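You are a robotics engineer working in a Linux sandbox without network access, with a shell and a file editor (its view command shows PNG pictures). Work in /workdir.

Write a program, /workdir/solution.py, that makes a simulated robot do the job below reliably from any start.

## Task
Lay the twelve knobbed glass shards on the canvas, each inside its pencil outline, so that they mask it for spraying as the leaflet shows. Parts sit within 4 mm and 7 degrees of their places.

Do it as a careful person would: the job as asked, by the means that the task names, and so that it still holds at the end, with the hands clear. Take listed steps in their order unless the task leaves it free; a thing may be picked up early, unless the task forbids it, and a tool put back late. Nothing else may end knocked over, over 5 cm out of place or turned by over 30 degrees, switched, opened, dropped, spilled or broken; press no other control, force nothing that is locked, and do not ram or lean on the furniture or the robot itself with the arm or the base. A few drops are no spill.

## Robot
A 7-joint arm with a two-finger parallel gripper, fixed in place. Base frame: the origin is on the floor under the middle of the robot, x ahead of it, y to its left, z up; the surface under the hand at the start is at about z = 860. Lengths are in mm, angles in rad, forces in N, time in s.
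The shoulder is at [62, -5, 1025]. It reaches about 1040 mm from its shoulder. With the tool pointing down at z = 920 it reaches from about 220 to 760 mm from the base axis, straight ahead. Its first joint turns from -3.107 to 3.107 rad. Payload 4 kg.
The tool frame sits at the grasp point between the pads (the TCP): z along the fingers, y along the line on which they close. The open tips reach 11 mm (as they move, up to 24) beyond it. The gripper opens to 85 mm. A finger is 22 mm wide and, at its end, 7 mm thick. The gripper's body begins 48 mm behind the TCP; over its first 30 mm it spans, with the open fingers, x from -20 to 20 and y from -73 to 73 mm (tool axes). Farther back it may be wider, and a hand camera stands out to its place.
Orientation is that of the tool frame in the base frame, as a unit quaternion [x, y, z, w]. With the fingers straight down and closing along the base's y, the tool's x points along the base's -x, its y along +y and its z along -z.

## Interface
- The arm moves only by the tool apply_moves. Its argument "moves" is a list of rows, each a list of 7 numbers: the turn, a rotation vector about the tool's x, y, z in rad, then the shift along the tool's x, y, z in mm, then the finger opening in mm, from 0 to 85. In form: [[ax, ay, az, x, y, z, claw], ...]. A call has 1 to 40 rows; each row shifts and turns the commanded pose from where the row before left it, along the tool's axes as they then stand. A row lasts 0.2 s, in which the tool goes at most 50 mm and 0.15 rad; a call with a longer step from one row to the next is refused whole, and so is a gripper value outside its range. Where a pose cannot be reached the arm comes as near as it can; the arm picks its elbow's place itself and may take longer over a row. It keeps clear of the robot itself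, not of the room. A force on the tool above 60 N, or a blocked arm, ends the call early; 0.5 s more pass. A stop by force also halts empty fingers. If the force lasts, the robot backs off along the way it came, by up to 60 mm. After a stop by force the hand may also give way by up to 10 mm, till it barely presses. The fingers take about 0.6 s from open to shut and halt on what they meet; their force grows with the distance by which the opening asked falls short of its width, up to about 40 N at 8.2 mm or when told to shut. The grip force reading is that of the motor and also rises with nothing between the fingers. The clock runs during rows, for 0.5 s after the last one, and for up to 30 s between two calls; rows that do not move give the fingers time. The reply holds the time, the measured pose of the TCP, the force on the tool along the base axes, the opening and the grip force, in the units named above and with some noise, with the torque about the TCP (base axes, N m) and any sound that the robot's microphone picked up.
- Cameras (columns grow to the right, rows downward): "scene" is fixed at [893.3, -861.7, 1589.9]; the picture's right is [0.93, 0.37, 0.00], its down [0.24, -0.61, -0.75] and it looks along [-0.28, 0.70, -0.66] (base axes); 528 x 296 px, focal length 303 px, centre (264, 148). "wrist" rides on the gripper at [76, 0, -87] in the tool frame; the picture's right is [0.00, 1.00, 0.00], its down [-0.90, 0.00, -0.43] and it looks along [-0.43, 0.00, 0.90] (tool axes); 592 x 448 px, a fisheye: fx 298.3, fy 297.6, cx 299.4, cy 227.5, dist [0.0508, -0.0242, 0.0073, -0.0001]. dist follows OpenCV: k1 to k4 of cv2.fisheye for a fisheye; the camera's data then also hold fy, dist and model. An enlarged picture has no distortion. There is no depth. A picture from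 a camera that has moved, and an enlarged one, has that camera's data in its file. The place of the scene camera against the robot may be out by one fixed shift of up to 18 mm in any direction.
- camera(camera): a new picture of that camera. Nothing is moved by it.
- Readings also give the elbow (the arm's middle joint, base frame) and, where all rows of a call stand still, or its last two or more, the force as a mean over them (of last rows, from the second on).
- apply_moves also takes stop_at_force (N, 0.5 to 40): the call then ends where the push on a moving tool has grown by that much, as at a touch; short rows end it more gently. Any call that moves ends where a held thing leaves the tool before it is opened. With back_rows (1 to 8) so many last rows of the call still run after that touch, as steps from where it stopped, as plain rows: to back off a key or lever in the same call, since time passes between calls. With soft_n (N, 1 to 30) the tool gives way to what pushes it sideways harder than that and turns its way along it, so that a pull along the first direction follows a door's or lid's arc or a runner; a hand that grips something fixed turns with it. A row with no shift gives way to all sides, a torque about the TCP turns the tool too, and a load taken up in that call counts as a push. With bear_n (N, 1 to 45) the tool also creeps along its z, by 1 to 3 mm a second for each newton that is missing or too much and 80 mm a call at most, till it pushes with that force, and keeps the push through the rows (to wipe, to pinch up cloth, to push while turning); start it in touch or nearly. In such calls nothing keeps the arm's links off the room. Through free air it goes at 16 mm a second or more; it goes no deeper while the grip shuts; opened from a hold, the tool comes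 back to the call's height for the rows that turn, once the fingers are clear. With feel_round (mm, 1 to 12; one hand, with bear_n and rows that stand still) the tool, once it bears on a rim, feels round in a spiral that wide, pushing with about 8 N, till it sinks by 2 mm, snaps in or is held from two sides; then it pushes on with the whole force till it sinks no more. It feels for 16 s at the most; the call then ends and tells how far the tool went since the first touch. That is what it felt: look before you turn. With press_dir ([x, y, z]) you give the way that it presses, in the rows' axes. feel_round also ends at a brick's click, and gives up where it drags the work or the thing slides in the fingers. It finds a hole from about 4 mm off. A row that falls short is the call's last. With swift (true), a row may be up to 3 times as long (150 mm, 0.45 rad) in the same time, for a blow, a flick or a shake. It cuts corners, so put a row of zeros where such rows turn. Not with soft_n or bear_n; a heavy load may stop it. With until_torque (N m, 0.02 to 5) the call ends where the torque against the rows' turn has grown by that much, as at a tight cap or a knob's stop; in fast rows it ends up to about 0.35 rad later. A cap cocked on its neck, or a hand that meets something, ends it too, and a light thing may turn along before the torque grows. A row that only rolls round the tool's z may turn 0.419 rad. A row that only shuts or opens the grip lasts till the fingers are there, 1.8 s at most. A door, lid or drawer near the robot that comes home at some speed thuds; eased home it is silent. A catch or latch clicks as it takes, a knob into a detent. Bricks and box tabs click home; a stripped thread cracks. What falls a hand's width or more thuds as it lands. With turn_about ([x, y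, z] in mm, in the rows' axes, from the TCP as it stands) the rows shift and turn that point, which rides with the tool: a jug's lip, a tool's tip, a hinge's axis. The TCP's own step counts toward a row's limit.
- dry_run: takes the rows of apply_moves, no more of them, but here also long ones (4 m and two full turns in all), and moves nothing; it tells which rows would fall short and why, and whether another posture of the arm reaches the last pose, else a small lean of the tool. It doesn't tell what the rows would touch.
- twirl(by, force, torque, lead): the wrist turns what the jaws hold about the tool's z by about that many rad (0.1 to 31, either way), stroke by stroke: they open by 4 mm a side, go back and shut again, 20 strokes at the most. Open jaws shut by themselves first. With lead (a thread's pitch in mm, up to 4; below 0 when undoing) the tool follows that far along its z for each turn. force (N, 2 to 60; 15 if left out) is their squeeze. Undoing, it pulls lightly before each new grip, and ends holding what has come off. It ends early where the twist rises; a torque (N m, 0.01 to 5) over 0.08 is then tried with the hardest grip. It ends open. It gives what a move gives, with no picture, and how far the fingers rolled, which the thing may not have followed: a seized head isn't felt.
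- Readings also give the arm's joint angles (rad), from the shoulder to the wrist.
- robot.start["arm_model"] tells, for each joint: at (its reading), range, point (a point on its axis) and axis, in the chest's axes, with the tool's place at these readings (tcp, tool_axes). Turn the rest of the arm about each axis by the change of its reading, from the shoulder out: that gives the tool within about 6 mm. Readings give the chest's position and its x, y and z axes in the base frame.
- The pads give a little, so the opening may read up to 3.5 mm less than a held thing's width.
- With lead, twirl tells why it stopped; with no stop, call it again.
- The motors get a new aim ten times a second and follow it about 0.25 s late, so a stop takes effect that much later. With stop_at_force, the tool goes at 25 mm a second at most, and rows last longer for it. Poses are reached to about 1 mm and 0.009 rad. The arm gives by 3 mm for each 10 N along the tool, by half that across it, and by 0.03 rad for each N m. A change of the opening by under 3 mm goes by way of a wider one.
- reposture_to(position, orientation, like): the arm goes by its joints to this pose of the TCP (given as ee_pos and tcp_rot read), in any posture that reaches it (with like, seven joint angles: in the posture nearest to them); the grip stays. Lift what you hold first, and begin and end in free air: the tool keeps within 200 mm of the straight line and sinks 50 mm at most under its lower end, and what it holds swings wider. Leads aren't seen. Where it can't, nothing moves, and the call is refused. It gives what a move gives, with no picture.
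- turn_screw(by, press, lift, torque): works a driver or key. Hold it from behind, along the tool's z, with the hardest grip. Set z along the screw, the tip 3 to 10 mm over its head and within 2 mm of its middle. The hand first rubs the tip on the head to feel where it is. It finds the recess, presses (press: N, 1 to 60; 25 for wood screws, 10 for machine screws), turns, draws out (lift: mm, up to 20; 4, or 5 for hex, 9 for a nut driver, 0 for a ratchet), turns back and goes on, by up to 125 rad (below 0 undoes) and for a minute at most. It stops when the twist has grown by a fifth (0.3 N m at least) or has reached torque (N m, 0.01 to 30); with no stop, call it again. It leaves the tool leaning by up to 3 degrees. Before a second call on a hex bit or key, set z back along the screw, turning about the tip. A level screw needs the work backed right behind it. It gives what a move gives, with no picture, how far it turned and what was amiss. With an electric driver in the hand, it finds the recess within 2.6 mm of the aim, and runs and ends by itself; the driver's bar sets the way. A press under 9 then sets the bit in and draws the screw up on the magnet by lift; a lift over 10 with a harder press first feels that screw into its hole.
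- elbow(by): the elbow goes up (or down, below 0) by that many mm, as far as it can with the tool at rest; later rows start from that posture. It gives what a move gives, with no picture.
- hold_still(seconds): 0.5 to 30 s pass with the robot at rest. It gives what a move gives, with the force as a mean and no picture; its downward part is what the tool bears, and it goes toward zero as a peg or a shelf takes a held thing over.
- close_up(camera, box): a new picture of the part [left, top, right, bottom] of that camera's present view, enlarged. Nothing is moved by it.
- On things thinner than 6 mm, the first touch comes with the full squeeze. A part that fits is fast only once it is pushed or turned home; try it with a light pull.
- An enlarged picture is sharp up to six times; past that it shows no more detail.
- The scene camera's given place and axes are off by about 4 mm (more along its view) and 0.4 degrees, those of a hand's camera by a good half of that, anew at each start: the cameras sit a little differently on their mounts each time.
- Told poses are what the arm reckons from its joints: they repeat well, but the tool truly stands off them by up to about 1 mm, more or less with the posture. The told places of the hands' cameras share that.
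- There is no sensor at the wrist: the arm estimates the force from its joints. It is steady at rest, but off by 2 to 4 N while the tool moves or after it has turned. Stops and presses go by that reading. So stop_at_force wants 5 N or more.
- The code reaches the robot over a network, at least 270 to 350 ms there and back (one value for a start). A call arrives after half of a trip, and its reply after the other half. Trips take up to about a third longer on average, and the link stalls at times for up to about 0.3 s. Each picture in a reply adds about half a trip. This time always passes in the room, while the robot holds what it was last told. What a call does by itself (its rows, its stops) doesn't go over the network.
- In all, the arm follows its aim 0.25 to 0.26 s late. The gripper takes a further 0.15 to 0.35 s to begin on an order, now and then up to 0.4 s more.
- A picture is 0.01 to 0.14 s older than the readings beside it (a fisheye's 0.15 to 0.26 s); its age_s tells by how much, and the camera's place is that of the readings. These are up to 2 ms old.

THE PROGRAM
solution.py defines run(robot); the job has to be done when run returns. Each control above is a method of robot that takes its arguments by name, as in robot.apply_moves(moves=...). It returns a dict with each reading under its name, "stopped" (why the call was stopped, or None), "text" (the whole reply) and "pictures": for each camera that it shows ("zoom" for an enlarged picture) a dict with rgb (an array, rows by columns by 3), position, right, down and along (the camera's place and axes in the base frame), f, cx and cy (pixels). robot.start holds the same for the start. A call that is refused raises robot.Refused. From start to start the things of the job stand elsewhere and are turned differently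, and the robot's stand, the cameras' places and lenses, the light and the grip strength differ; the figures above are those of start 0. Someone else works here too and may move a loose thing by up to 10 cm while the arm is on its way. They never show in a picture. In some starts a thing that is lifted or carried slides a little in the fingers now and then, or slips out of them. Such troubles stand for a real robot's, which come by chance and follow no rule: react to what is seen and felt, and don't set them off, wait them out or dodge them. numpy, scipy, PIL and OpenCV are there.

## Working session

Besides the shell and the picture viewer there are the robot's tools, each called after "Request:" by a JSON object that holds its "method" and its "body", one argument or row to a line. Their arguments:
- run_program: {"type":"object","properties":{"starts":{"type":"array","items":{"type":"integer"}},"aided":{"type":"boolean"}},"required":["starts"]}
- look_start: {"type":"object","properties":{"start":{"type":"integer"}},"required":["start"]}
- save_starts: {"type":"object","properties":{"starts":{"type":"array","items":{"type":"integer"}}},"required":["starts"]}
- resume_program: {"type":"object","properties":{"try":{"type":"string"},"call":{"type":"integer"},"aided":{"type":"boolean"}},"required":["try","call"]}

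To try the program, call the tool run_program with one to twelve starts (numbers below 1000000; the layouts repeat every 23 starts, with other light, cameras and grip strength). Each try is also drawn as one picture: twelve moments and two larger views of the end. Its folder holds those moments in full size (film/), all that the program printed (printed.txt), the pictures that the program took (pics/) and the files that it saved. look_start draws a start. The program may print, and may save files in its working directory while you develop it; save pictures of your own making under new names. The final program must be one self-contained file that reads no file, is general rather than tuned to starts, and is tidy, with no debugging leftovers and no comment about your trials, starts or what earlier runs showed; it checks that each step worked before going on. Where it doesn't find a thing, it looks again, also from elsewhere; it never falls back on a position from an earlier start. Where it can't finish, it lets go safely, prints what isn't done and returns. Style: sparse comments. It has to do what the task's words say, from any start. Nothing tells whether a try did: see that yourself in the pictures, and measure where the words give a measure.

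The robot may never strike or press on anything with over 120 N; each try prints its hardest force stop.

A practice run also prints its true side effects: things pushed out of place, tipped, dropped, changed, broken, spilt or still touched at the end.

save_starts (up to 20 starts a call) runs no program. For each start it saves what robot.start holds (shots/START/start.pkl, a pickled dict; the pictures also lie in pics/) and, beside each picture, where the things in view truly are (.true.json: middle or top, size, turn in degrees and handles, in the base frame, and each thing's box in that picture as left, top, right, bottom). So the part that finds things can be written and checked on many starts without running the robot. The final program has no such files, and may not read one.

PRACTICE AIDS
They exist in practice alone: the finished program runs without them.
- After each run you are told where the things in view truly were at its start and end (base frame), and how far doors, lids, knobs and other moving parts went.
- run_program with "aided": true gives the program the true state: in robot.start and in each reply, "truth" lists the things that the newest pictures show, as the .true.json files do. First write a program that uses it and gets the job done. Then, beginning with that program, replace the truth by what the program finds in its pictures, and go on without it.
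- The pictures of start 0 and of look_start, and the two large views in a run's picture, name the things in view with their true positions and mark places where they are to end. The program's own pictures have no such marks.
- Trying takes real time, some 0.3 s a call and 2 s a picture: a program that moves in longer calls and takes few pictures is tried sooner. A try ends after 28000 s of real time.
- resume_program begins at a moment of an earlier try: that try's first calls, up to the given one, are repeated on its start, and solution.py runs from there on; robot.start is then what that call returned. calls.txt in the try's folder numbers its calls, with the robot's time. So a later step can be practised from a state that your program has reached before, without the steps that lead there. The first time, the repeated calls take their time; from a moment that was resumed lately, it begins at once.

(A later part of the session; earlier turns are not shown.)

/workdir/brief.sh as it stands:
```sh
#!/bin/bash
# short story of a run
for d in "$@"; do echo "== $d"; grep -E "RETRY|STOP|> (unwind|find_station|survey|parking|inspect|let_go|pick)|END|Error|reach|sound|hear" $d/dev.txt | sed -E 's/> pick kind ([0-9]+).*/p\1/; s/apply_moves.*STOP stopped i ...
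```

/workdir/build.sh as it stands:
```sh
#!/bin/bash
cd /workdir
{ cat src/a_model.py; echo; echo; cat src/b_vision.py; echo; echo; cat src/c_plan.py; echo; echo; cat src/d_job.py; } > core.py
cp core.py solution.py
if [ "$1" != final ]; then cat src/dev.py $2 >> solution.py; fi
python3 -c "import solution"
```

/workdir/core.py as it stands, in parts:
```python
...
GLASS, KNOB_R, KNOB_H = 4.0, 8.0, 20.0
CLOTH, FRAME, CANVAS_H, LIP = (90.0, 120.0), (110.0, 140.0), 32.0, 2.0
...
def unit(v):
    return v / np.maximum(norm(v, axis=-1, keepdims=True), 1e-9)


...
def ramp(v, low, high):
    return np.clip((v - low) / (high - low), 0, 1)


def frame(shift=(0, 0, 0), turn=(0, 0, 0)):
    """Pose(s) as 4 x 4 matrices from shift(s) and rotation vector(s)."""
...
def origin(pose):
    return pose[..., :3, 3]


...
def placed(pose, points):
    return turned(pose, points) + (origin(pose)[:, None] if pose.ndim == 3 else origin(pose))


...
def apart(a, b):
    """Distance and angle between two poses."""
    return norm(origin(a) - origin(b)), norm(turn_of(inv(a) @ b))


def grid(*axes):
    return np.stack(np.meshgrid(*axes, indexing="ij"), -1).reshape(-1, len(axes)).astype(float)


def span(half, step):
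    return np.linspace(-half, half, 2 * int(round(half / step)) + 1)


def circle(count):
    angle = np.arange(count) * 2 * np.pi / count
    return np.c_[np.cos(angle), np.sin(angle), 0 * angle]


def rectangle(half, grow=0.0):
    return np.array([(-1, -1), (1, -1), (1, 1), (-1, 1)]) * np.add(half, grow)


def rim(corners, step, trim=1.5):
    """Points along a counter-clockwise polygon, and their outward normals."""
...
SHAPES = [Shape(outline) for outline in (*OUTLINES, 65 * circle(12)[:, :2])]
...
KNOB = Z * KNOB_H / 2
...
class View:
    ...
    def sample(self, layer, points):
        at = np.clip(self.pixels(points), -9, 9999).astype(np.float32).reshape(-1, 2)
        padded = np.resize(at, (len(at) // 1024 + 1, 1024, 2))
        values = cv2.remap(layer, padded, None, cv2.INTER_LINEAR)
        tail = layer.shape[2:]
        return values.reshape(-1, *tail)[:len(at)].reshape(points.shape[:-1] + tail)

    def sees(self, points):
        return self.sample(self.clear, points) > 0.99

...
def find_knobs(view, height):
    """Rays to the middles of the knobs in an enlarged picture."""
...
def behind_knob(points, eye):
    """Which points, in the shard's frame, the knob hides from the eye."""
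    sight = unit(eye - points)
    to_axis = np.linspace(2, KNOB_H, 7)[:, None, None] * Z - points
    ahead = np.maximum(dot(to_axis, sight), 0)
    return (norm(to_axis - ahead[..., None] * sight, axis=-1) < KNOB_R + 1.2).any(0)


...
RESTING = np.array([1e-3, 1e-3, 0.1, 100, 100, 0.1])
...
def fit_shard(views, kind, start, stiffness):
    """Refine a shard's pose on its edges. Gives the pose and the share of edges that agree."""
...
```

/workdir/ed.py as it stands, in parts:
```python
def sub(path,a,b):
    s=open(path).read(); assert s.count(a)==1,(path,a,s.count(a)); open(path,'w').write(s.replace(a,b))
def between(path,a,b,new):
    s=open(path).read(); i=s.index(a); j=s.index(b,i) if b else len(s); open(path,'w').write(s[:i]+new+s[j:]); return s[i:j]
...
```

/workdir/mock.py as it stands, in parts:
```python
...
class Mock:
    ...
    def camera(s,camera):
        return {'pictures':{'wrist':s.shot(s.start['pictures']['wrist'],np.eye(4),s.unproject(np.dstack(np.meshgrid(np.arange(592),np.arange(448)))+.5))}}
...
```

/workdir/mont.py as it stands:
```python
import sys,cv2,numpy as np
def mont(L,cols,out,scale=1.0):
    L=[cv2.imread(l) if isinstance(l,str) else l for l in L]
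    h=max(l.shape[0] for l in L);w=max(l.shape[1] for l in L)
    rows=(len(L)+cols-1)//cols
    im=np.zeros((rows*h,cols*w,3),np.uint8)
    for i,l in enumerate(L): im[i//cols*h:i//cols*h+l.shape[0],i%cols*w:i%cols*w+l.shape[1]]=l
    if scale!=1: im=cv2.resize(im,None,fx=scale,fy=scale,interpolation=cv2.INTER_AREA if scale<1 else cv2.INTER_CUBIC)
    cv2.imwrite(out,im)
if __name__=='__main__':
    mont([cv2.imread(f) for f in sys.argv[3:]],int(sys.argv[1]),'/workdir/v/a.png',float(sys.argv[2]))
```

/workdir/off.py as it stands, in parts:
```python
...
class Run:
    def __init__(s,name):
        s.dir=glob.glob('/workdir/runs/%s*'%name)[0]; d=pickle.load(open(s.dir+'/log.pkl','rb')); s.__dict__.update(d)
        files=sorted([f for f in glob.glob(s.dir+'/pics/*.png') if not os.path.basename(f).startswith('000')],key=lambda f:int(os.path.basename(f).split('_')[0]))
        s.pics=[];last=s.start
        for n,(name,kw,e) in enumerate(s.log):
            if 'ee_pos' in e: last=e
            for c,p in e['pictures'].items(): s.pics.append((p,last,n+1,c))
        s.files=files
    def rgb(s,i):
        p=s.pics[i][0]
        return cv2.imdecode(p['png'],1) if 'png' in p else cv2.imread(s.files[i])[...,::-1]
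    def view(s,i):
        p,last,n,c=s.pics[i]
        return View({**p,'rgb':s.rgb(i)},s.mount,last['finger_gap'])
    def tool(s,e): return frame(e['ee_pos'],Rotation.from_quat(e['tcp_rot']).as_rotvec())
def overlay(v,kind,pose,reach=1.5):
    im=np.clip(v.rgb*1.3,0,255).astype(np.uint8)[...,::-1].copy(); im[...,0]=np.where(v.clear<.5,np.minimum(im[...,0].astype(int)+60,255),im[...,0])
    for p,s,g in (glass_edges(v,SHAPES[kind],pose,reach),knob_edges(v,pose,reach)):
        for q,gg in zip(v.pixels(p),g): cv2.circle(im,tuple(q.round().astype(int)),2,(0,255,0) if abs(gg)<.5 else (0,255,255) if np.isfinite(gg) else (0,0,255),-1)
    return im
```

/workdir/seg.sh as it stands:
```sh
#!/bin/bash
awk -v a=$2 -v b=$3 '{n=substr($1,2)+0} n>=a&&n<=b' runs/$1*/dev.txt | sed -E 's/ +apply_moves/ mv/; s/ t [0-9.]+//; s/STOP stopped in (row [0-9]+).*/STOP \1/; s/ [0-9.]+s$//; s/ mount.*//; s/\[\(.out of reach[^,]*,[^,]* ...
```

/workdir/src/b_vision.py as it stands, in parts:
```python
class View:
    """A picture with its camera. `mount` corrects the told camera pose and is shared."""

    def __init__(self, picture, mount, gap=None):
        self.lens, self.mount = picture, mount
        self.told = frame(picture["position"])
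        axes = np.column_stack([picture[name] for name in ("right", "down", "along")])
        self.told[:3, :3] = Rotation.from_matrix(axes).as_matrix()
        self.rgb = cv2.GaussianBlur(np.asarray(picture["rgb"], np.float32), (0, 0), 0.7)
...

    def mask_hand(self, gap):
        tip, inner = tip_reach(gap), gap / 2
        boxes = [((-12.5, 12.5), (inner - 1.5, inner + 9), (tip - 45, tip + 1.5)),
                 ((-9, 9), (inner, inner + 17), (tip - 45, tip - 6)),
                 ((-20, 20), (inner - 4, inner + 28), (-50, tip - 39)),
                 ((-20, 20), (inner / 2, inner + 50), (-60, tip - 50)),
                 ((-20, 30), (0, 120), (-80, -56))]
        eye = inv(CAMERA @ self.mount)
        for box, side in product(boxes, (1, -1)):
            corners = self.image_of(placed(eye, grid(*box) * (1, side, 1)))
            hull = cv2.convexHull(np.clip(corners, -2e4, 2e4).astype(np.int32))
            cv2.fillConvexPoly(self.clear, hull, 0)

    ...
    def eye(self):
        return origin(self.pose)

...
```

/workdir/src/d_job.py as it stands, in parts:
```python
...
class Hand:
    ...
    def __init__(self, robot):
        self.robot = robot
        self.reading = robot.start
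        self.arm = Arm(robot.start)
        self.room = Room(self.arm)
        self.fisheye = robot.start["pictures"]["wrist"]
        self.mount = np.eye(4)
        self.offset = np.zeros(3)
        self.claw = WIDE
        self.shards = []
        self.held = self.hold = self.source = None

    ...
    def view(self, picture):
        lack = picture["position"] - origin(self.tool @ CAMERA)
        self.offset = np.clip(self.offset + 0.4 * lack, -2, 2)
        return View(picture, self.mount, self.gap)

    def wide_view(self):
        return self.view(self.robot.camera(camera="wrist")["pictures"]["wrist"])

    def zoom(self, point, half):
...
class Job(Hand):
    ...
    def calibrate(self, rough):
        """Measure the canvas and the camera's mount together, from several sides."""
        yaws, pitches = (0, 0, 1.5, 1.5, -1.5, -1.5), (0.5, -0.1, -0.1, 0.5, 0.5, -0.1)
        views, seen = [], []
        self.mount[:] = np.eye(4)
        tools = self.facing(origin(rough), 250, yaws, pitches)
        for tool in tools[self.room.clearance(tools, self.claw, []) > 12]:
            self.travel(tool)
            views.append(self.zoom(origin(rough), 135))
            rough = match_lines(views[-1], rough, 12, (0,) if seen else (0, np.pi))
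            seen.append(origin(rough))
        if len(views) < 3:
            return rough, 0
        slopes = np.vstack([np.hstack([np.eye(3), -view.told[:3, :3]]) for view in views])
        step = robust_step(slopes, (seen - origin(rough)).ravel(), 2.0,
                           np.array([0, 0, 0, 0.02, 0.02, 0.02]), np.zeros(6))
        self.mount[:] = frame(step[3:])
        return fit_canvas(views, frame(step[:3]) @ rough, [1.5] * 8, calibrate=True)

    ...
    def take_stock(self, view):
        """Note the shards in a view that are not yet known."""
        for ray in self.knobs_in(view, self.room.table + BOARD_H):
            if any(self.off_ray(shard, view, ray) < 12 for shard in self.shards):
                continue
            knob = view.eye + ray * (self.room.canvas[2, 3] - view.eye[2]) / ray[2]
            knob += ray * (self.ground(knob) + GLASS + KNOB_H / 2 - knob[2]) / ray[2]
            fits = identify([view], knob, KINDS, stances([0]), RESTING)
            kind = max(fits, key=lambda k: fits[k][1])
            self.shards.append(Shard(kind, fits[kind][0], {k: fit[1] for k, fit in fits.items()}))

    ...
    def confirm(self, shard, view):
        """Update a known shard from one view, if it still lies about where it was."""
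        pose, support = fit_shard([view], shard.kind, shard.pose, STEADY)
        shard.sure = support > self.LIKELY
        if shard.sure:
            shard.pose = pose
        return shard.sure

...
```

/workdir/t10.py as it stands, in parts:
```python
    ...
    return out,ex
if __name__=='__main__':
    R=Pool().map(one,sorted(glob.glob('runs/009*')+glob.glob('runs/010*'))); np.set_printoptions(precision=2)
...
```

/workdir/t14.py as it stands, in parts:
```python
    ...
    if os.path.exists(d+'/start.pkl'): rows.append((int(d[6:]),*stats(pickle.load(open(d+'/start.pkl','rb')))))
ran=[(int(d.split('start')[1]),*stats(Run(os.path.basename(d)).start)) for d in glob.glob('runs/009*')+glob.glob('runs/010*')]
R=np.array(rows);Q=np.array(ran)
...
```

```bash
cd /workdir && ./brief.sh runs/017_start{173,120,126,182}; ./seg.sh 017_start195 0 14 | grep -v mv; cat > t12.py <<'E'
from off import *
from multiprocessing import Pool
def one(d):
    r=Run(os.path.basename(d)); M={k:[] for k in ('knob','glass','frame','cloth','wide')}
    sm=lambda v: cv2.GaussianBlur(v.rgb,(0,0),.8)
    for i in range(5):
        v=r.view(i); M['wide'].append(sm(v)[::4,::4][v.clear[::4,::4]>.5])
    def add(k,v,pts):
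        pts=pts[v.sees(pts)]
        if len(pts)>10: M[k].append(v.sample(sm(v),pts))
    for name,ids,a,res in r.fits:
        if name=='fit_shard' and res[1]>.5 and a[0]<12: pose=res[0]; k=a[0]
        elif name=='identify':
            k=max(res,key=lambda k:res[k][1])
            if res[k][1]<.6: continue
            pose=res[k][0]
        elif name=='fit_canvas' and res[1]>.8:
            for i in ids:
                v=r.view(i); add('frame',v,placed(res[0],rim(rectangle(CLOTH,4),5.0)[0]+Z*2))
                if len(ids)>1: add('cloth',v,placed(res[0],np.array([origin(s.home)*(1,1,0) for s in SHAPES[:12]])))
            continue
        else: continue
        for i in ids:
            v=r.view(i)
            g=grid(span(6,1),span(6,1),[KNOB_H]); g=g[norm(g[:,:2],axis=1)<5.5]
            add('knob',v,placed(pose,g))
            p=SHAPES[k].inside*0.85; p=p[~behind_knob(p,placed(inv(pose),v.eye))&(norm(p,axis=1)>16)]
            add('glass',v,placed(pose,p))
    return os.path.basename(d),M
if __name__=='__main__':
    ds=sorted(glob.glob('runs/009*')+glob.glob('runs/010*')+glob.glob('runs/017*'))
    with Pool(2) as p: R=p.map(one,ds)
    pickle.dump(R,open('cols.pkl','wb'))
E
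python3 t12.py; cat > t13.py <<'E'
import pickle,numpy as np
np.set_printoptions(precision=2,suppress=True,linewidth=200)
R=pickle.load(open('cols.pkl','rb'))
def tw(p):
    r,g,b=p.T; grey=(r+g+b)/3
    return (g-.65*r-.35*b)/(grey+8),(r-b)/(grey+8)
def white(p):
    p=p[p.max(1)<235]; g=p.mean(1); p=p[g>np.percentile(g,70)]
    return np.median(p/p.mean(1,keepdims=True),0)
rows=[]
for n,M in R:
    w=white(np.vstack(M['wide'])); w1=np.array([white(x) for x in M['wide']])
    s='%-14s %s spread %.3f'%(n,w,np.ptp(w1[:,0]-w1[:,2]))
    for k,pc in (('cloth',[50]),('frame',[10,50]),('knob',[1,50]),('glass',[5,50])):
        if M[k]:
            p=np.vstack(M[k]); sat=(p.max(1)>235).mean(); p=p[p.max(1)<235] if sat<.95 else p; t,ww=tw(p/w)
            s+=' |%s w%s t%s'%(k[:2],np.percentile(ww,pc),np.percentile(t,[50,99] if k=='knob' else pc))
            if k=='cloth': s+=' sat %.1f'%sat
    rows.append((w[0]-w[2],s))
for _,s in sorted(rows): print(s)
E
python3 t13.py
```

```text
== runs/017_start173
[0]unwind [2]find_station [25]survey 0 [41]p0 [60]p1 [77]p1 [96]p2 [115]p3 [117]RETRY pick the shard is not where it was [117]RETRY advance the shard is not where it was [117]let_go [128]p3 [143]inspect [155]p4 [172]p5 [191]parking kind 6 [ 715.3 -360.2  867.9] tilt 5.4 yaw 151.6 [193]p6 [210]p6 [229]parking kind 7 [ 697.  -466.2  869.1] tilt 9.8 yaw -97.6 [231]p7 [248]p7 [270]p8 [289]p9 [308]p10 [327]p11 [342]find_station [354]inspect [358]find_station [396]p9 [411]find_station [423]inspect [427]find_station [439]inspect [443]find_station [455]END [(0, 1.8), (1, 2.2), (2, 1.9), (3, 1.4), (4, 1.9), (5, 2.2), (6, 1.8), (7, 1.3), (8, 1.9), (9, 1.1), (10, 2.2), (11, 1.9)] 
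least arm: 34
== runs/017_start120
[0]unwind [2]find_station [25]survey 0 [41]p0 [60]p1 [82]p2 [84]RETRY pick the shard is not where it was [84]RETRY advance the shard is not where it was [84]let_go [95]p2 [110]inspect [118]p3 [120]e [139]p4 [158]p5 [177]p6 [181]e [183]e [200]e [202]e [204]parking kind 7 [ 737.3 -493.2  863.5] tilt 1.4 yaw 11.8 [206]p7 [223]p7 [242]p8 [261]p9 [280]p10 [302]p11 [317]inspect [321]END [(0, 1.1), (1, 0.5), (2, 1.2), (3, 1.5), (4, 1.6), (5, 1.7), (6, 0.5), (7, 1.1), (8, 0.8), (9, 576.3), (10, 2.1), (11, 1.5)] 
least arm: 22
== runs/017_start126
[0]unwind [2]find_station [25]survey 0 [41]p0 [60]p1 [79]p2 [98]p3 [117]p4 [136]p5 [155]p6 [177]parking kind 7 [ 649.3 -419.   869.7] tilt 1.1 yaw 44.7 [179]p7 [196]p7 [215]p8 [237]parking kind 9 [657.  324.1 869.1] tilt 1.1 yaw -0.4 [239]p9 [256]p9 [275]p10 [294]p11 [309]inspect [317]inspect [321]END [(0, 0.8), (1, 0.5), (2, 0.8), (3, 1.4), (4, 0.9), (5, 2.2), (6, 0.7), (7, 0.5), (8, 0.9), (9, 0.2), (10, 0.2), (11, 1.2)] 
least arm: 30
== runs/017_start182
[0]unwind [2]find_station [25]survey 0 [33]e [43]p0 [62]p1 [81]p2 [100]p3 [119]p4 [138]p5 [157]p6 [159]e [178]e [180]e [182]parking kind 7 [ 736.  -494.9  863.3] tilt 1.0 yaw -110.6 [184]p7 [191]e [203]p7 [222]p8 [241]p9 [260]p10 [277]p10 [296]p11 [311]inspect [315]END [(0, 0.8), (1, 1.2), (2, 1.0), (3, 0.4), (4, 0.5), (5, 0.8), (6, 0.8), (7, 1.9), (8, 2.0), (9, 0.8), (10, 0.7), (11, 0.5)] 
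least arm: 21
[0] > do
[0] > unwind
[2]    reposture_to 0 [289.8, -327.2, 1209.8] F [-0.7, -2.9, 1.8] gap 85.2  j [-1.03, -0.14, -0.05, 1.58, -0.02, 1.2, 0.02]  
[2] > find_station
[12] find_leaflet pics [0, 1, 2, 3, 4] [428.7 -76.8 860. ] tilt 0.0 yaw 0.0
[12] find_frame pics [0, 1, 2, 3, 4] None
017_start195   [0.93 1.02 1.05] spread 0.007
017_start196   [0.96 1.02 1.02] spread 0.015
017_start173   [0.99 1.02 0.99] spread 0.036 |cl w[0.02] t[-0.] sat 0.0 |fr w[0.39 0.5 ] t[-0.05 -0.04] |kn w[0.63 0.68] t[-0.12 -0.08] |gl w[-0.23 -0.21] t[0.18 0.2 ]
009_start54    [1.01 1.01 0.98] spread 0.033 |cl w[0.01] t[0.01] sat 0.1 |fr w[0.39 0.48] t[-0.05 -0.03] |kn w[0.61 0.67] t[-0.11 -0.07] |gl w[-0.24 -0.21] t[0.18 0.2 ]
010_start65    [1.03 1.   0.97] spread 0.003 |cl w[0.01] t[-0.] sat 0.0 |fr w[0.41 0.49] t[-0.06 -0.04] |kn w[0.57 0.66] t[-0.12 -0.07] |gl w[-0.24 -0.22] t[0.17 0.19]
010_start60    [1.03 1.01 0.96] spread 0.025 |cl w[0.03] t[0.] sat 0.0 |fr w[0.41 0.5 ] t[-0.05 -0.03] |kn w[0.63 0.69] t[-0.11 -0.08] |gl w[-0.22 -0.19] t[0.18 0.2 ]
009_start55    [1.04 1.01 0.95] spread 0.018 |cl w[0.02] t[-0.] sat 0.0 |fr w[0.41 0.49] t[-0.06 -0.04] |kn w[0.62 0.68] t[-0.12 -0.07] |gl w[-0.23 -0.2 ] t[0.17 0.19]
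009_start53    [1.04 1.01 0.95] spread 0.022 |cl w[0.02] t[0.] sat 0.1 |fr w[0.4 0.5] t[-0.05 -0.03] |kn w[0.51 0.68] t[-0.11 -0.08] |gl w[-0.22 -0.2 ] t[0.18 0.19]
010_start3003  [1.05 1.02 0.93] spread 0.006 |cl w[0.01] t[0.] sat 0.0 |fr w[0.41 0.49] t[-0.05 -0.04] |kn w[0.63 0.67] t[-0.11 -0.09] |gl w[-0.23 -0.21] t[0.17 0.2 ]
009_start52    [1.06 1.   0.94] spread 0.024 |cl w[-0.] t[0.01] sat 0.7 |fr w[0.37 0.46] t[-0.04 -0.03] |kn w[0.59 0.65] t[-0.1  -0.07] |gl w[-0.25 -0.23] t[0.17 0.19]
010_start49    [1.06 1.01 0.93] spread 0.099 |cl w[0.03] t[0.] sat 0.5 |fr w[0.42 0.51] t[-0.05 -0.04] |kn w[0.62 0.69] t[-0.12 -0.07] |gl w[-0.2  -0.18] t[0.18 0.19]
009_start59    [1.05 1.03 0.92] spread 0.025 |cl w[0.01] t[0.] sat 0.0 |fr w[0.41 0.49] t[-0.04 -0.03] |kn w[0.64 0.68] t[-0.11 -0.08] |gl w[-0.23 -0.2 ] t[0.18 0.2 ]
010_start2002  [1.07 1.01 0.93] spread 0.042 |cl w[0.02] t[0.01] sat 0.8 |fr w[0.37 0.47] t[-0.04 -0.02] |kn w[0.6  0.65] t[-0.1  -0.07] |gl w[-0.25 -0.22] t[0.19 0.2 ]
009_start46    [1.06 1.02 0.92] spread 0.045 |cl w[0.05] t[-0.] sat 0.0 |fr w[0.44 0.54] t[-0.06 -0.04] |kn w[0.66 0.72] t[-0.12 -0.09] |gl w[-0.19 -0.16] t[0.17 0.19]
010_start66    [1.08 1.01 0.92] spread 0.047 |cl w[0.01] t[0.01] sat 0.8 |fr w[0.37 0.47] t[-0.04 -0.01] |kn w[0.6  0.65] t[-0.1  -0.06] |gl w[-0.25 -0.23] t[0.18 0.2 ]
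010_start1001  [1.08 1.01 0.91] spread 0.038 |cl w[0.01] t[0.01] sat 0.2 |fr w[0.39 0.49] t[-0.04 -0.02] |kn w[0.52 0.67] t[-0.11 -0.07] |gl w[-0.23 -0.21] t[0.19 0.2 ]
009_start50    [1.09 1.   0.91] spread 0.020 |cl w[0.02] t[0.] sat 0.0 |fr w[0.42 0.5 ] t[-0.05 -0.04] |kn w[0.61 0.68] t[-0.12 -0.08] |gl w[-0.22 -0.19] t[0.17 0.19]
017_start120   [1.09 1.   0.91] spread 0.015 |cl w[0.01] t[0.] sat 0.2 |fr w[0.39 0.49] t[-0.05 -0.04] |kn w[0.62 0.68] t[-0.11 -0.07] |gl w[-0.22 -0.2 ] t[0.17 0.19]
010_start61    [1.08 1.02 0.9 ] spread 0.007 |cl w[0.02] t[-0.] sat 0.0 |fr w[0.41 0.51] t[-0.05 -0.04] |kn w[0.64 0.7 ] t[-0.11 -0.08] |gl w[-0.22 -0.19] t[0.18 0.2 ]
010_start4004  [1.09 1.   0.91] spread 0.050 |cl w[0.01] t[0.01] sat 0.0 |fr w[0.42 0.5 ] t[-0.05 -0.03] |kn w[0.63 0.69] t[-0.11 -0.07] |gl w[-0.21 -0.19] t[0.17 0.19]
010_start64    [1.09 1.01 0.9 ] spread 0.008 |cl w[0.01] t[-0.] sat 0.0 |fr w[0.41 0.5 ] t[-0.05 -0.04] |kn w[0.63 0.69] t[-0.12 -0.08] |gl w[-0.22 -0.2 ] t[0.17 0.19]
009_start62    [1.09 1.   0.9 ] spread 0.010 |cl w[0.02] t[-0.] sat 0.0 |fr w[0.42 0.5 ] t[-0.05 -0.04] |kn w[0.64 0.69] t[-0.12 -0.08] |gl w[-0.21 -0.2 ] t[0.18 0.19]
009_start47    [1.1 1.  0.9] spread 0.019 |cl w[0.03] t[-0.] sat 0.0 |fr w[0.42 0.51] t[-0.06 -0.04] |kn w[0.64 0.71] t[-0.12 -0.07] |gl w[-0.2  -0.18] t[0.16 0.19]
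017_start144   [1.1  1.01 0.9 ] spread 0.036 |cl w[-0.] t[0.01] sat 0.6 |fr w[0.38 0.48] t[-0.04 -0.02] |kn w[0.61 0.67] t[-0.1  -0.06] |gl w[-0.22 -0.21] t[0.18 0.19]
009_start51    [1.11 1.   0.9 ] spread 0.017 |cl w[0.01] t[0.01] sat 0.4 |fr w[0.4  0.49] t[-0.05 -0.03] |kn w[0.62 0.68] t[-0.11 -0.07] |gl w[-0.21 -0.19] t[0.17 0.19]
010_start63    [1.1  1.02 0.88] spread 0.037 |cl w[0.02] t[0.01] sat 0.8 |fr w[0.36 0.46] t[-0.03 -0.01] |kn w[0.6  0.65] t[-0.1  -0.06] |gl w[-0.25 -0.23] t[0.18 0.2 ]
009_start56    [1.11 1.01 0.89] spread 0.033 |cl w[0.02] t[0.] sat 0.1 |fr w[0.41 0.51] t[-0.05 -0.03] |kn w[0.64 0.69] t[-0.11 -0.07] |gl w[-0.21 -0.19] t[0.18 0.2 ]
010_start67    [1.13 1.   0.88] spread 0.042 |cl w[-0.01] t[0.01] sat 0.7 |fr w[0.38 0.47] t[-0.04 -0.03] |kn w[0.6  0.66] t[-0.11 -0.07] |gl w[-0.25 -0.22] t[0.17 0.2 ]
009_start48    [1.12 1.01 0.87] spread 0.087 |cl w[0.01] t[0.01] sat 0.3 |fr w[0.4 0.5] t[-0.04 -0.03] |kn w[0.63 0.69] t[-0.11 -0.07] |gl w[-0.21 -0.19] t[0.18 0.2 ]
017_start126   [1.14 0.99 0.88] spread 0.016 |cl w[0.01] t[0.01] sat 0.2 |fr w[0.39 0.49] t[-0.05 -0.03] |kn w[0.62 0.68] t[-0.11 -0.07] |gl w[-0.22 -0.19] t[0.17 0.19]
017_start137   [1.14 0.99 0.87] spread 0.022 |cl w[0.] t[0.01] sat 0.2 |fr w[0.38 0.48] t[-0.05 -0.02] |kn w[0.62 0.68] t[-0.11 -0.07] |gl w[-0.22 -0.2 ] t[0.17 0.19]
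017_start182   [1.15 0.99 0.86] spread 0.065 |cl w[0.02] t[0.] sat 0.1 |fr w[0.39 0.51] t[-0.05 -0.04] |kn w[0.64 0.7 ] t[-0.12 -0.07] |gl w[-0.21 -0.19] t[0.18 0.19]
```

```bash
cd /workdir && cp -r src src_v4 && cat > e1.py <<'E'
from ed import *
between(B,"class View:","    def mask_hand(self, gap):",'''def white_of(picture):
    """The colour cast of a picture of the table, from its light but unsaturated parts."""
    colours = np.asarray(picture["rgb"], np.float32).reshape(-1, 3) + 1
    light = colours.mean(1) * (colours.max(1) < 235)
    return np.median(unit(colours[light >= np.percentile(light, 80)]), axis=0)


class View:
    """A picture with its camera. `mount` corrects the told camera pose and is shared."""

    def __init__(self, picture, mount, white, gap):
        self.lens, self.mount = picture, mount
        self.told = frame(picture["position"])
        axes = np.column_stack([picture[name] for name in ("right", "down", "along")])
        self.told[:3, :3] = Rotation.from_matrix(axes).as_matrix()
        self.rgb = cv2.GaussianBlur(np.asarray(picture["rgb"], np.float32), (0, 0), 0.7)
        self.clear = np.ones(self.rgb.shape[:2], np.float32)
        self.mask_hand(gap)
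        smooth = cv2.GaussianBlur(self.rgb, (0, 0), 0.8)
        self.grey = smooth.mean(2)
        red, green, blue = cv2.split(np.minimum(smooth * (white.max() / white), 255))
        level = (red + green + blue) / 3 + 8
        tint, warmth = (green - 0.65 * red - 0.35 * blue) / level, (red - blue) / level
        self.green = ramp(tint, 0.05, 0.11) * ramp(green - np.maximum(red + 5, blue), -2, 1)
        # Wood turns pale and yellow where the red channel saturates.
        glare = ramp(red, 200, 255)
        self.wood = ramp(warmth + 0.08 * glare, 0.2, 0.34)
        self.knob = ramp(warmth + 0.1 * glare, 0.26, 0.4) * ramp(0.15 * glare - tint, 0.02, 0.06)

''')
sub(D,"""        self.mount = np.eye(4)
        self.offset""","""        self.mount, self.whites = np.eye(4), []
        self.offset""")
sub(D,"return View(picture, self.mount, self.gap)","return View(picture, self.mount, np.median(self.whites, axis=0), self.gap)")
sub(D,"""        return self.view(self.robot.camera(camera="wrist")["pictures"]["wrist"])
""","""        picture = self.robot.camera(camera="wrist")["pictures"]["wrist"]
        self.whites.append(white_of(picture))
        return self.view(picture)
""")
E
cat ed.py; python3 e1.py && sed -n 1,40p src/b_vision.py && ./build.sh dev && python3 - <<'E'
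import re
s=open('/workdir/off.py').read()
s=s.replace("        s.files=files\n","        s.files=files\n        s.whites=[white_of({'rgb':s.rgb(i)}) for i in range(5)]\n")
s=s.replace("s.mount,last['finger_gap'])","s.mount,np.median(s.whites[:i+1],axis=0),last['finger_gap'])")
open('/workdir/off.py','w').write(s)
E
cat > t16.py <<'E'
from off import *
np.set_printoptions(precision=2)
for d in sorted(glob.glob('runs/009*')+glob.glob('runs/010*')+glob.glob('runs/017*')):
    r=Run(os.path.basename(d)); w=np.array(r.whites)*3**.5
    print(d[5:].ljust(14),w[:,0]-w[:,2],np.median(w,0))
E
python3 t16.py
```

```text
def sub(path,a,b):
    s=open(path).read(); assert s.count(a)==1,(path,a,s.count(a)); open(path,'w').write(s.replace(a,b))
def between(path,a,b,new):
    s=open(path).read(); i=s.index(a); j=s.index(b,i) if b else len(s); open(path,'w').write(s[:i]+new+s[j:]); return s[i:j]
A,B,C,D=['/workdir/src/'+n for n in('a_model.py','b_vision.py','c_plan.py','d_job.py')]
def white_of(picture):
    """The colour cast of a picture of the table, from its light but unsaturated parts."""
    colours = np.asarray(picture["rgb"], np.float32).reshape(-1, 3) + 1
    light = colours.mean(1) * (colours.max(1) < 235)
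    return np.median(unit(colours[light >= np.percentile(light, 80)]), axis=0)


class View:
    """A picture with its camera. `mount` corrects the told camera pose and is shared."""

    def __init__(self, picture, mount, white, gap):
        self.lens, self.mount = picture, mount
        self.told = frame(picture["position"])
        axes = np.column_stack([picture[name] for name in ("right", "down", "along")])
        self.told[:3, :3] = Rotation.from_matrix(axes).as_matrix()
        self.rgb = cv2.GaussianBlur(np.asarray(picture["rgb"], np.float32), (0, 0), 0.7)
        self.clear = np.ones(self.rgb.shape[:2], np.float32)
        self.mask_hand(gap)
        smooth = cv2.GaussianBlur(self.rgb, (0, 0), 0.8)
        self.grey = smooth.mean(2)
        red, green, blue = cv2.split(np.minimum(smooth * (white.max() / white), 255))
        level = (red + green + blue) / 3 + 8
        tint, warmth = (green - 0.65 * red - 0.35 * blue) / level, (red - blue) / level
        self.green = ramp(tint, 0.05, 0.11) * ramp(green - np.maximum(red + 5, blue), -2, 1)
        # Wood turns pale and yellow where the red channel saturates.
        glare = ramp(red, 200, 255)
        self.wood = ramp(warmth + 0.08 * glare, 0.2, 0.34)
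        self.knob = ramp(warmth + 0.1 * glare, 0.26, 0.4) * ramp(0.15 * glare - tint, 0.02, 0.06)

    def mask_hand(self, gap):
        tip, inner = tip_reach(gap), gap / 2
        boxes = [((-12.5, 12.5), (inner - 1.5, inner + 9), (tip - 45, tip + 1.5)),
                 ((-9, 9), (inner, inner + 17), (tip - 45, tip - 6)),
                 ((-20, 20), (inner - 4, inner + 28), (-50, tip - 39)),
                 ((-20, 20), (inner / 2, inner + 50), (-60, tip - 50)),
                 ((-20, 30), (0, 120), (-80, -56))]
        eye = inv(CAMERA @ self.mount)
        for box, side in product(boxes, (1, -1)):
            corners = self.image_of(placed(eye, grid(*box) * (1, side, 1)))
            hull = cv2.convexHull(np.clip(corners, -2e4, 2e4).astype(np.int32))
009_start46    [0.14 0.13 0.13 0.18 0.14] [1.06 1.02 0.92]
009_start47    [0.2  0.21 0.19 0.2  0.19] [1.1 1.  0.9]
009_start48    [0.24 0.25 0.3  0.27 0.26] [1.12 1.   0.86]
009_start50    [0.17 0.17 0.18 0.18 0.19] [1.09 1.   0.91]
009_start51    [0.21 0.21 0.24 0.2  0.22] [1.1  0.99 0.89]
009_start52    [0.12 0.12 0.13 0.14 0.14] [1.06 1.   0.94]
009_start53    [0.08 0.08 0.11 0.1  0.1 ] [1.05 1.   0.95]
009_start54    [0.03 0.01 0.03 0.03 0.04] [1.01 1.01 0.98]
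009_start55    [0.07 0.09 0.09 0.09 0.09] [1.04 1.01 0.95]
009_start56    [0.23 0.2  0.23 0.23 0.23] [1.11 1.   0.88]
009_start59    [0.13 0.14 0.15 0.17 0.14] [1.06 1.03 0.91]
009_start62    [0.19 0.19 0.2  0.2  0.19] [1.09 1.   0.9 ]
010_start1001  [0.2  0.16 0.16 0.18 0.18] [1.08 1.01 0.9 ]
010_start2002  [0.14 0.15 0.17 0.13 0.14] [1.07 1.   0.93]
010_start3003  [0.12 0.11 0.11 0.12 0.12] [1.05 1.02 0.93]
010_start4004  [0.22 0.17 0.2  0.22 0.2 ] [1.1 1.  0.9]
010_start49    [0.1  0.17 0.19 0.18 0.13] [1.08 1.   0.91]
010_start60    [0.06 0.07 0.09 0.09 0.07] [1.03 1.01 0.96]
010_start61    [0.18 0.18 0.17 0.18 0.18] [1.08 1.02 0.9 ]
010_start63    [0.22 0.23 0.23 0.19 0.2 ] [1.1  1.01 0.88]
010_start64    [0.19 0.19 0.19 0.19 0.19] [1.08 1.01 0.9 ]
010_start65    [0.06 0.06 0.06 0.06 0.06] [1.03 1.   0.97]
010_start66    [0.17 0.17 0.18 0.16 0.15] [1.08 1.   0.91]
010_start67    [0.26 0.23 0.26 0.26 0.26] [1.13 0.99 0.87]
017_start120   [0.17 0.16 0.18 0.18 0.18] [1.09 1.   0.91]
017_start126   [0.28 0.25 0.26 0.27 0.26] [1.13 0.98 0.87]
017_start137   [0.29 0.27 0.28 0.26 0.28] [1.14 0.98 0.86]
017_start144   [0.22 0.19 0.21 0.22 0.19] [1.1  1.   0.89]
017_start173   [ 0.03 -0.01 -0.01  0.01 -0.  ] [0.99 1.02 0.99]
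017_start182   [0.33 0.28 0.28 0.28 0.29] [1.14 0.98 0.86]
017_start195   [-0.11 -0.12 -0.12 -0.11 -0.11] [0.93 1.02 1.05]
017_start196   [-0.05 -0.05 -0.05 -0.04 -0.05] [0.96 1.02 1.02]
```

```bash
cd /workdir && cat > t17.py <<'E'
from off import *
from multiprocessing import Pool
import core
def one(d):
    r=Run(os.path.basename(d)); out=[]; S={}
    for name,ids,a,res in r.fits:
        vs=[r.view(i) for i in ids]
        if name in('fit_shard','fit_canvas'):
            if name=='fit_canvas' and len(ids)>1: a=[res[0]]
            new=getattr(core,name)(vs,*a)
            S.setdefault(name,[]).append((res[1],new[1],apart(res[0],new[0])[0]))
            if res[1]>.3 and (new[1]<res[1]-.08 or apart(res[0],new[0])[0]>.7): out.append('%s %s %.2f->%.2f d%.1f'%(name,ids,res[1],new[1],apart(res[0],new[0])[0]))
        elif name=='identify':
            k=max(res,key=lambda k:res[k][1])
            if res[k][1]>.5:
                new=fit_shard(vs,k,res[k][0],RESTING); S.setdefault(name,[]).append((res[k][1],new[1],apart(res[k][0],new[0])[0]))
                for v in vs:
                    kn=placed(res[k][0],KNOB)
                    if v.sees(kn[None]+circle(8)*9).all() and min([99]+[norm(np.cross(kn-v.eye,ray)) for ray in find_knobs(v,kn[2])])>4: out.append('noknob %d'%v.lens['id'])
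        elif name in('find_frame','find_leaflet') and name not in S:
            vs=[View(v.lens,np.eye(4),np.median(r.whites[:i+1],axis=0),85) for i,v in enumerate(vs)]
            sc=[];bm=core.best_match
            def spy(*x): o=bm(*x); sc.append(o[1]); return o
            core.best_match=spy; new=getattr(core,name)(vs,*a); core.best_match=bm
            S[name]=[(0,sc[-1],-1 if new is None or res is None else apart(res,new)[0])]
    s=d[5:].ljust(14)
    for k,x in S.items():
        x=np.array(x); x=x[(x[:,0]>.3)|(len(x)==1)]
        s+=' |%s '%k[-6:]+('%.2f d%.0f'%tuple(x[0,1:]) if len(x)==1 else 'min %.2f>%.2f mean %.2f>%.2f'%(*x[:,:2].min(0),*x[:,:2].mean(0)))
    return s+' '+str(out or '')
if __name__=='__main__':
    ds=sorted(sum([glob.glob('runs/%s*'%x) for x in sys.argv[1:]],[]))
    with Pool(2) as p:
        for s in p.imap(one,ds): print(s,flush=True)
E
time python3 t17.py 017 010 009
```

```text
009_start46    |eaflet 0.53 d0 |_frame 0.79 d2 |canvas min 0.99>1.00 mean 1.00>1.00 |entify min 0.52>0.55 mean 0.76>0.76 |_shard min 0.39>0.42 mean 0.73>0.72 ['fit_shard [47] 0.81->0.66 d0.8', 'fit_shard [54] 0.88->0.73 d0.0', 'fit_shard [74] 0.76->0.59 d0.0', 'fit_shard [102] 0.78->0.62 d0.0']
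009_start47    |eaflet 0.61 d0 |_frame 0.81 d0 |canvas min 0.93>0.93 mean 0.99>0.99 |entify min 0.58>0.51 mean 0.80>0.80 |_shard min 0.51>0.51 mean 0.71>0.71 
009_start48    |eaflet 0.65 d0 |_frame 0.84 d0 |canvas min 0.95>0.95 mean 1.00>1.00 |entify min 0.52>0.52 mean 0.74>0.74 |_shard min 0.37>0.37 mean 0.71>0.71 
009_start50    |eaflet 0.68 d0 |_frame 0.84 d0 |canvas min 1.00>1.00 mean 1.00>1.00 |entify min 0.54>0.61 mean 0.78>0.79 |_shard min 0.59>0.59 mean 0.75>0.75 
009_start51    |eaflet 0.63 d0 |_frame 0.82 d0 |canvas min 1.00>0.99 mean 1.00>1.00 |entify min 0.69>0.71 mean 0.81>0.82 |_shard min 0.53>0.53 mean 0.76>0.76 ['fit_shard [105] 0.81->0.70 d0.0']
009_start52    |eaflet 0.67 d0 |_frame 0.82 d0 |canvas min 0.93>0.99 mean 0.99>1.00 |entify min 0.61>0.61 mean 0.80>0.80 |_shard min 0.51>0.51 mean 0.74>0.73 ['fit_shard [47] 0.83->0.74 d0.0']
009_start53    |eaflet 0.67 d0 |_frame 0.82 d2 |canvas min 0.95>0.97 mean 0.99>1.00 |entify min 0.50>0.59 mean 0.78>0.78 |_shard min 0.47>0.50 mean 0.71>0.71 ['fit_shard [49] 0.84->0.76 d0.0']
009_start54    |eaflet 0.65 d0 |_frame 0.78 d0 |canvas min 0.74>0.81 mean 0.92>0.97 |entify min 0.57>0.58 mean 0.77>0.77 |_shard min 0.44>0.47 mean 0.73>0.73 ['fit_shard [55] 0.80->0.50 d0.2']
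009_start55    |eaflet 0.63 d0 |_frame 0.83 d0 |canvas min 0.94>0.99 mean 0.99>1.00 |entify min 0.66>0.68 mean 0.79>0.80 |_shard min 0.53>0.51 mean 0.74>0.74 ['fit_shard [40] 0.82->0.67 d0.1']
009_start56    |eaflet 0.65 d0 |_frame 0.85 d0 |canvas min 0.99>0.99 mean 1.00>1.00 |entify min 0.54>0.56 mean 0.77>0.78 |_shard min 0.46>0.47 mean 0.73>0.72 ['fit_shard [97] 0.82->0.69 d0.0']
009_start59    |eaflet 0.61 d0 |_frame 0.80 d0 |canvas min 0.87>0.93 mean 0.98>0.99 |entify min 0.52>0.52 mean 0.76>0.77 |_shard min 0.53>0.45 mean 0.72>0.72 
009_start62    |eaflet 0.62 d0 |_frame 0.83 d0 |canvas min 0.98>0.98 mean 1.00>1.00 |entify min 0.55>0.58 mean 0.80>0.80 |_shard min 0.55>0.55 mean 0.74>0.74 ['fit_shard [26] 0.78->0.67 d0.1', 'fit_shard [47] 0.85->0.77 d0.0']
010_start1001  |eaflet 0.66 d0 |_frame 0.80 d0 |canvas min 0.89>0.89 mean 0.98>0.99 |entify min 0.59>0.60 mean 0.79>0.79 |_shard min 0.49>0.46 mean 0.72>0.72 ['fit_shard [104] 0.83->0.72 d0.0']
010_start2002  |eaflet 0.69 d0 |_frame 0.82 d2 |canvas min 0.93>0.96 mean 0.99>1.00 |entify min 0.60>0.60 mean 0.77>0.77 |_shard min 0.50>0.49 mean 0.69>0.69 
010_start3003  |eaflet 0.65 d0 |_frame 0.83 d0 |canvas min 0.90>0.95 mean 0.99>0.99 |entify min 0.51>0.53 mean 0.78>0.79 |_shard min 0.49>0.50 mean 0.75>0.75 
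010_start4004  |eaflet 0.63 d0 |_frame 0.81 d0 |canvas min 1.00>0.98 mean 1.00>1.00 |entify min 0.57>0.58 mean 0.78>0.78 |_shard min 0.45>0.51 mean 0.69>0.69 ['fit_shard [52] 0.85->0.65 d0.1', 'fit_shard [88] 0.80->0.64 d0.1']
010_start49    |eaflet 0.66 d0 |_frame 0.80 d0 |canvas min 0.96>0.96 mean 1.00>1.00 |entify min 0.65>0.70 mean 0.82>0.83 |_shard min 0.46>0.46 mean 0.73>0.73 ['fit_shard [19] 0.78->0.69 d0.1', 'fit_shard [26] 0.67->0.58 d0.5']
010_start60    |eaflet 0.65 d2 |_frame 0.79 d3 |canvas min 0.82>0.90 mean 0.96>0.98 |entify min 0.63>0.63 mean 0.77>0.77 |_shard min 0.54>0.52 mean 0.72>0.72 ['fit_shard [33] 0.60->0.69 d0.7']
010_start61    |eaflet 0.64 d0 |_frame 0.85 d0 |canvas min 0.96>0.95 mean 1.00>1.00 |entify min 0.70>0.70 mean 0.80>0.80 |_shard min 0.51>0.51 mean 0.72>0.72 
010_start63    |eaflet 0.70 d0 |_frame 0.78 d2 |canvas min 0.82>0.82 mean 0.99>0.99 |entify min 0.55>0.58 mean 0.77>0.77 |_shard min 0.44>0.43 mean 0.70>0.69 ['fit_shard [83] 0.75->0.65 d0.0']
010_start64    |eaflet 0.66 d0 |_frame 0.84 d0 |canvas min 0.93>0.93 mean 1.00>1.00 |entify min 0.58>0.59 mean 0.78>0.78 |_shard min 0.51>0.51 mean 0.74>0.74 
010_start65    |eaflet 0.62 d0 |_frame 0.82 d0 |canvas min 0.84>0.98 mean 0.96>1.00 |entify min 0.61>0.62 mean 0.80>0.80 |_shard min 0.48>0.48 mean 0.71>0.71 
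010_start66    |eaflet 0.68 d0 |_frame 0.79 d2 |canvas min 0.95>0.96 mean 1.00>1.00 |entify min 0.61>0.61 mean 0.76>0.76 |_shard min 0.48>0.43 mean 0.72>0.70 ['fit_shard [83] 0.79->0.69 d0.0', 'fit_shard [98] 0.74->0.43 d0.4']
010_start67    |eaflet 0.65 d0 |_frame 0.84 d0 |canvas min 0.99>0.97 mean 1.00>1.00 |entify min 0.61>0.62 mean 0.80>0.80 |_shard min 0.56>0.58 mean 0.75>0.75 
017_start120   |eaflet 0.66 d0 |_frame 0.82 d0 |canvas min 0.88>0.88 mean 0.99>0.99 |entify min 0.68>0.68 mean 0.81>0.82 |_shard min 0.50>0.51 mean 0.72>0.72 ['fit_shard [56] 0.85->0.69 d0.0']
017_start126   |eaflet 0.64 d0 |_frame 0.80 d0 |canvas min 0.97>0.97 mean 1.00>1.00 |entify min 0.57>0.58 mean 0.79>0.79 |_shard min 0.46>0.45 mean 0.72>0.72 
017_start137   |eaflet 0.66 d0 |_frame 0.80 d0 |canvas min 0.93>0.93 mean 0.99>0.99 |entify min 0.52>0.62 mean 0.77>0.77 |_shard min 0.47>0.46 mean 0.72>0.72 
017_start144   |eaflet 0.66 d0 |_frame 0.80 d0 |canvas min 0.95>0.95 mean 1.00>1.00 |entify min 0.61>0.66 mean 0.78>0.79 |_shard min 0.40>0.45 mean 0.72>0.71 ['fit_shard [47] 0.85->0.75 d0.0']
017_start173   |eaflet 0.65 d0 |_frame 0.82 d2 |canvas min 0.52>0.73 mean 0.86>0.98 |entify min 0.54>0.55 mean 0.73>0.73 |_shard min 0.60>0.58 mean 0.69>0.70 ['fit_canvas [127] 0.52->0.73 d0.9', 'fit_canvas [130] 0.65->1.00 d1.0', 'fit_canvas [136] 0.69->0.90 d1.5', 'fit_canvas [137] 0.86->0.94 d1.3', 'fit_canvas [138] 0.63->1.00 d1.7', 'fit_canvas [144] 0.60->0.91 d1.5', 'fit_canvas [155] 0.70->0.92 d1.5', 'fit_canvas [162] 0.65->1.00 d0.9', 'fit_canvas [168] 0.69->0.92 d1.7', 'fit_canvas [169] 0.85->0.96 d1.4', 'fit_canvas [170] 0.64->1.00 d1.7', 'fit_canvas [176] 0.68->0.91 d1.4', 'fit_canvas [177] 0.86->0.97 d1.4', 'fit_canvas [178] 0.65->1.00 d1.5', 'fit_canvas [184] 0.67->0.93 d1.7']
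017_start182   |eaflet 0.69 d0 |_frame 0.85 d0 |canvas min 0.84>0.85 mean 0.99>0.99 |entify min 0.61>0.61 mean 0.78>0.79 |_shard min 0.58>0.59 mean 0.72>0.72 
017_start195   |eaflet 0.70 d0 |_frame 0.82 d-1 
017_start196   |eaflet 0.60 d0 |_frame 0.82 d-1 
real	5m34.482s
user	10m19.148s
sys	0m14.166s
```

```bash
cd /workdir && cat > t11.py <<'E'
from off import *
ims=[]
for a in sys.argv[1:]:
    name,i=a.split(':'); i=int(i)
    r=Run(name); v=r.view(i)
    f=[f for f in r.fits if f[1]==[i] and f[0]=='fit_shard']
    ims.append(overlay(v,f[0][2][0],f[0][3][0]) if f else np.clip(v.rgb,0,255).astype(np.uint8)[...,::-1])
    ims.append((np.dstack([v.wood,v.green,v.knob])*255).astype(np.uint8))
H=400
ims=[cv2.resize(a,(H,H)) for a in ims]
cv2.imwrite('v/a.png',np.vstack([np.hstack(ims[0::2]),np.hstack(ims[1::2])]))
E
python3 t11.py 010_start66:98 009_start54:55 009_start46:47 010_start4004:52
```

```text
(no output)
```

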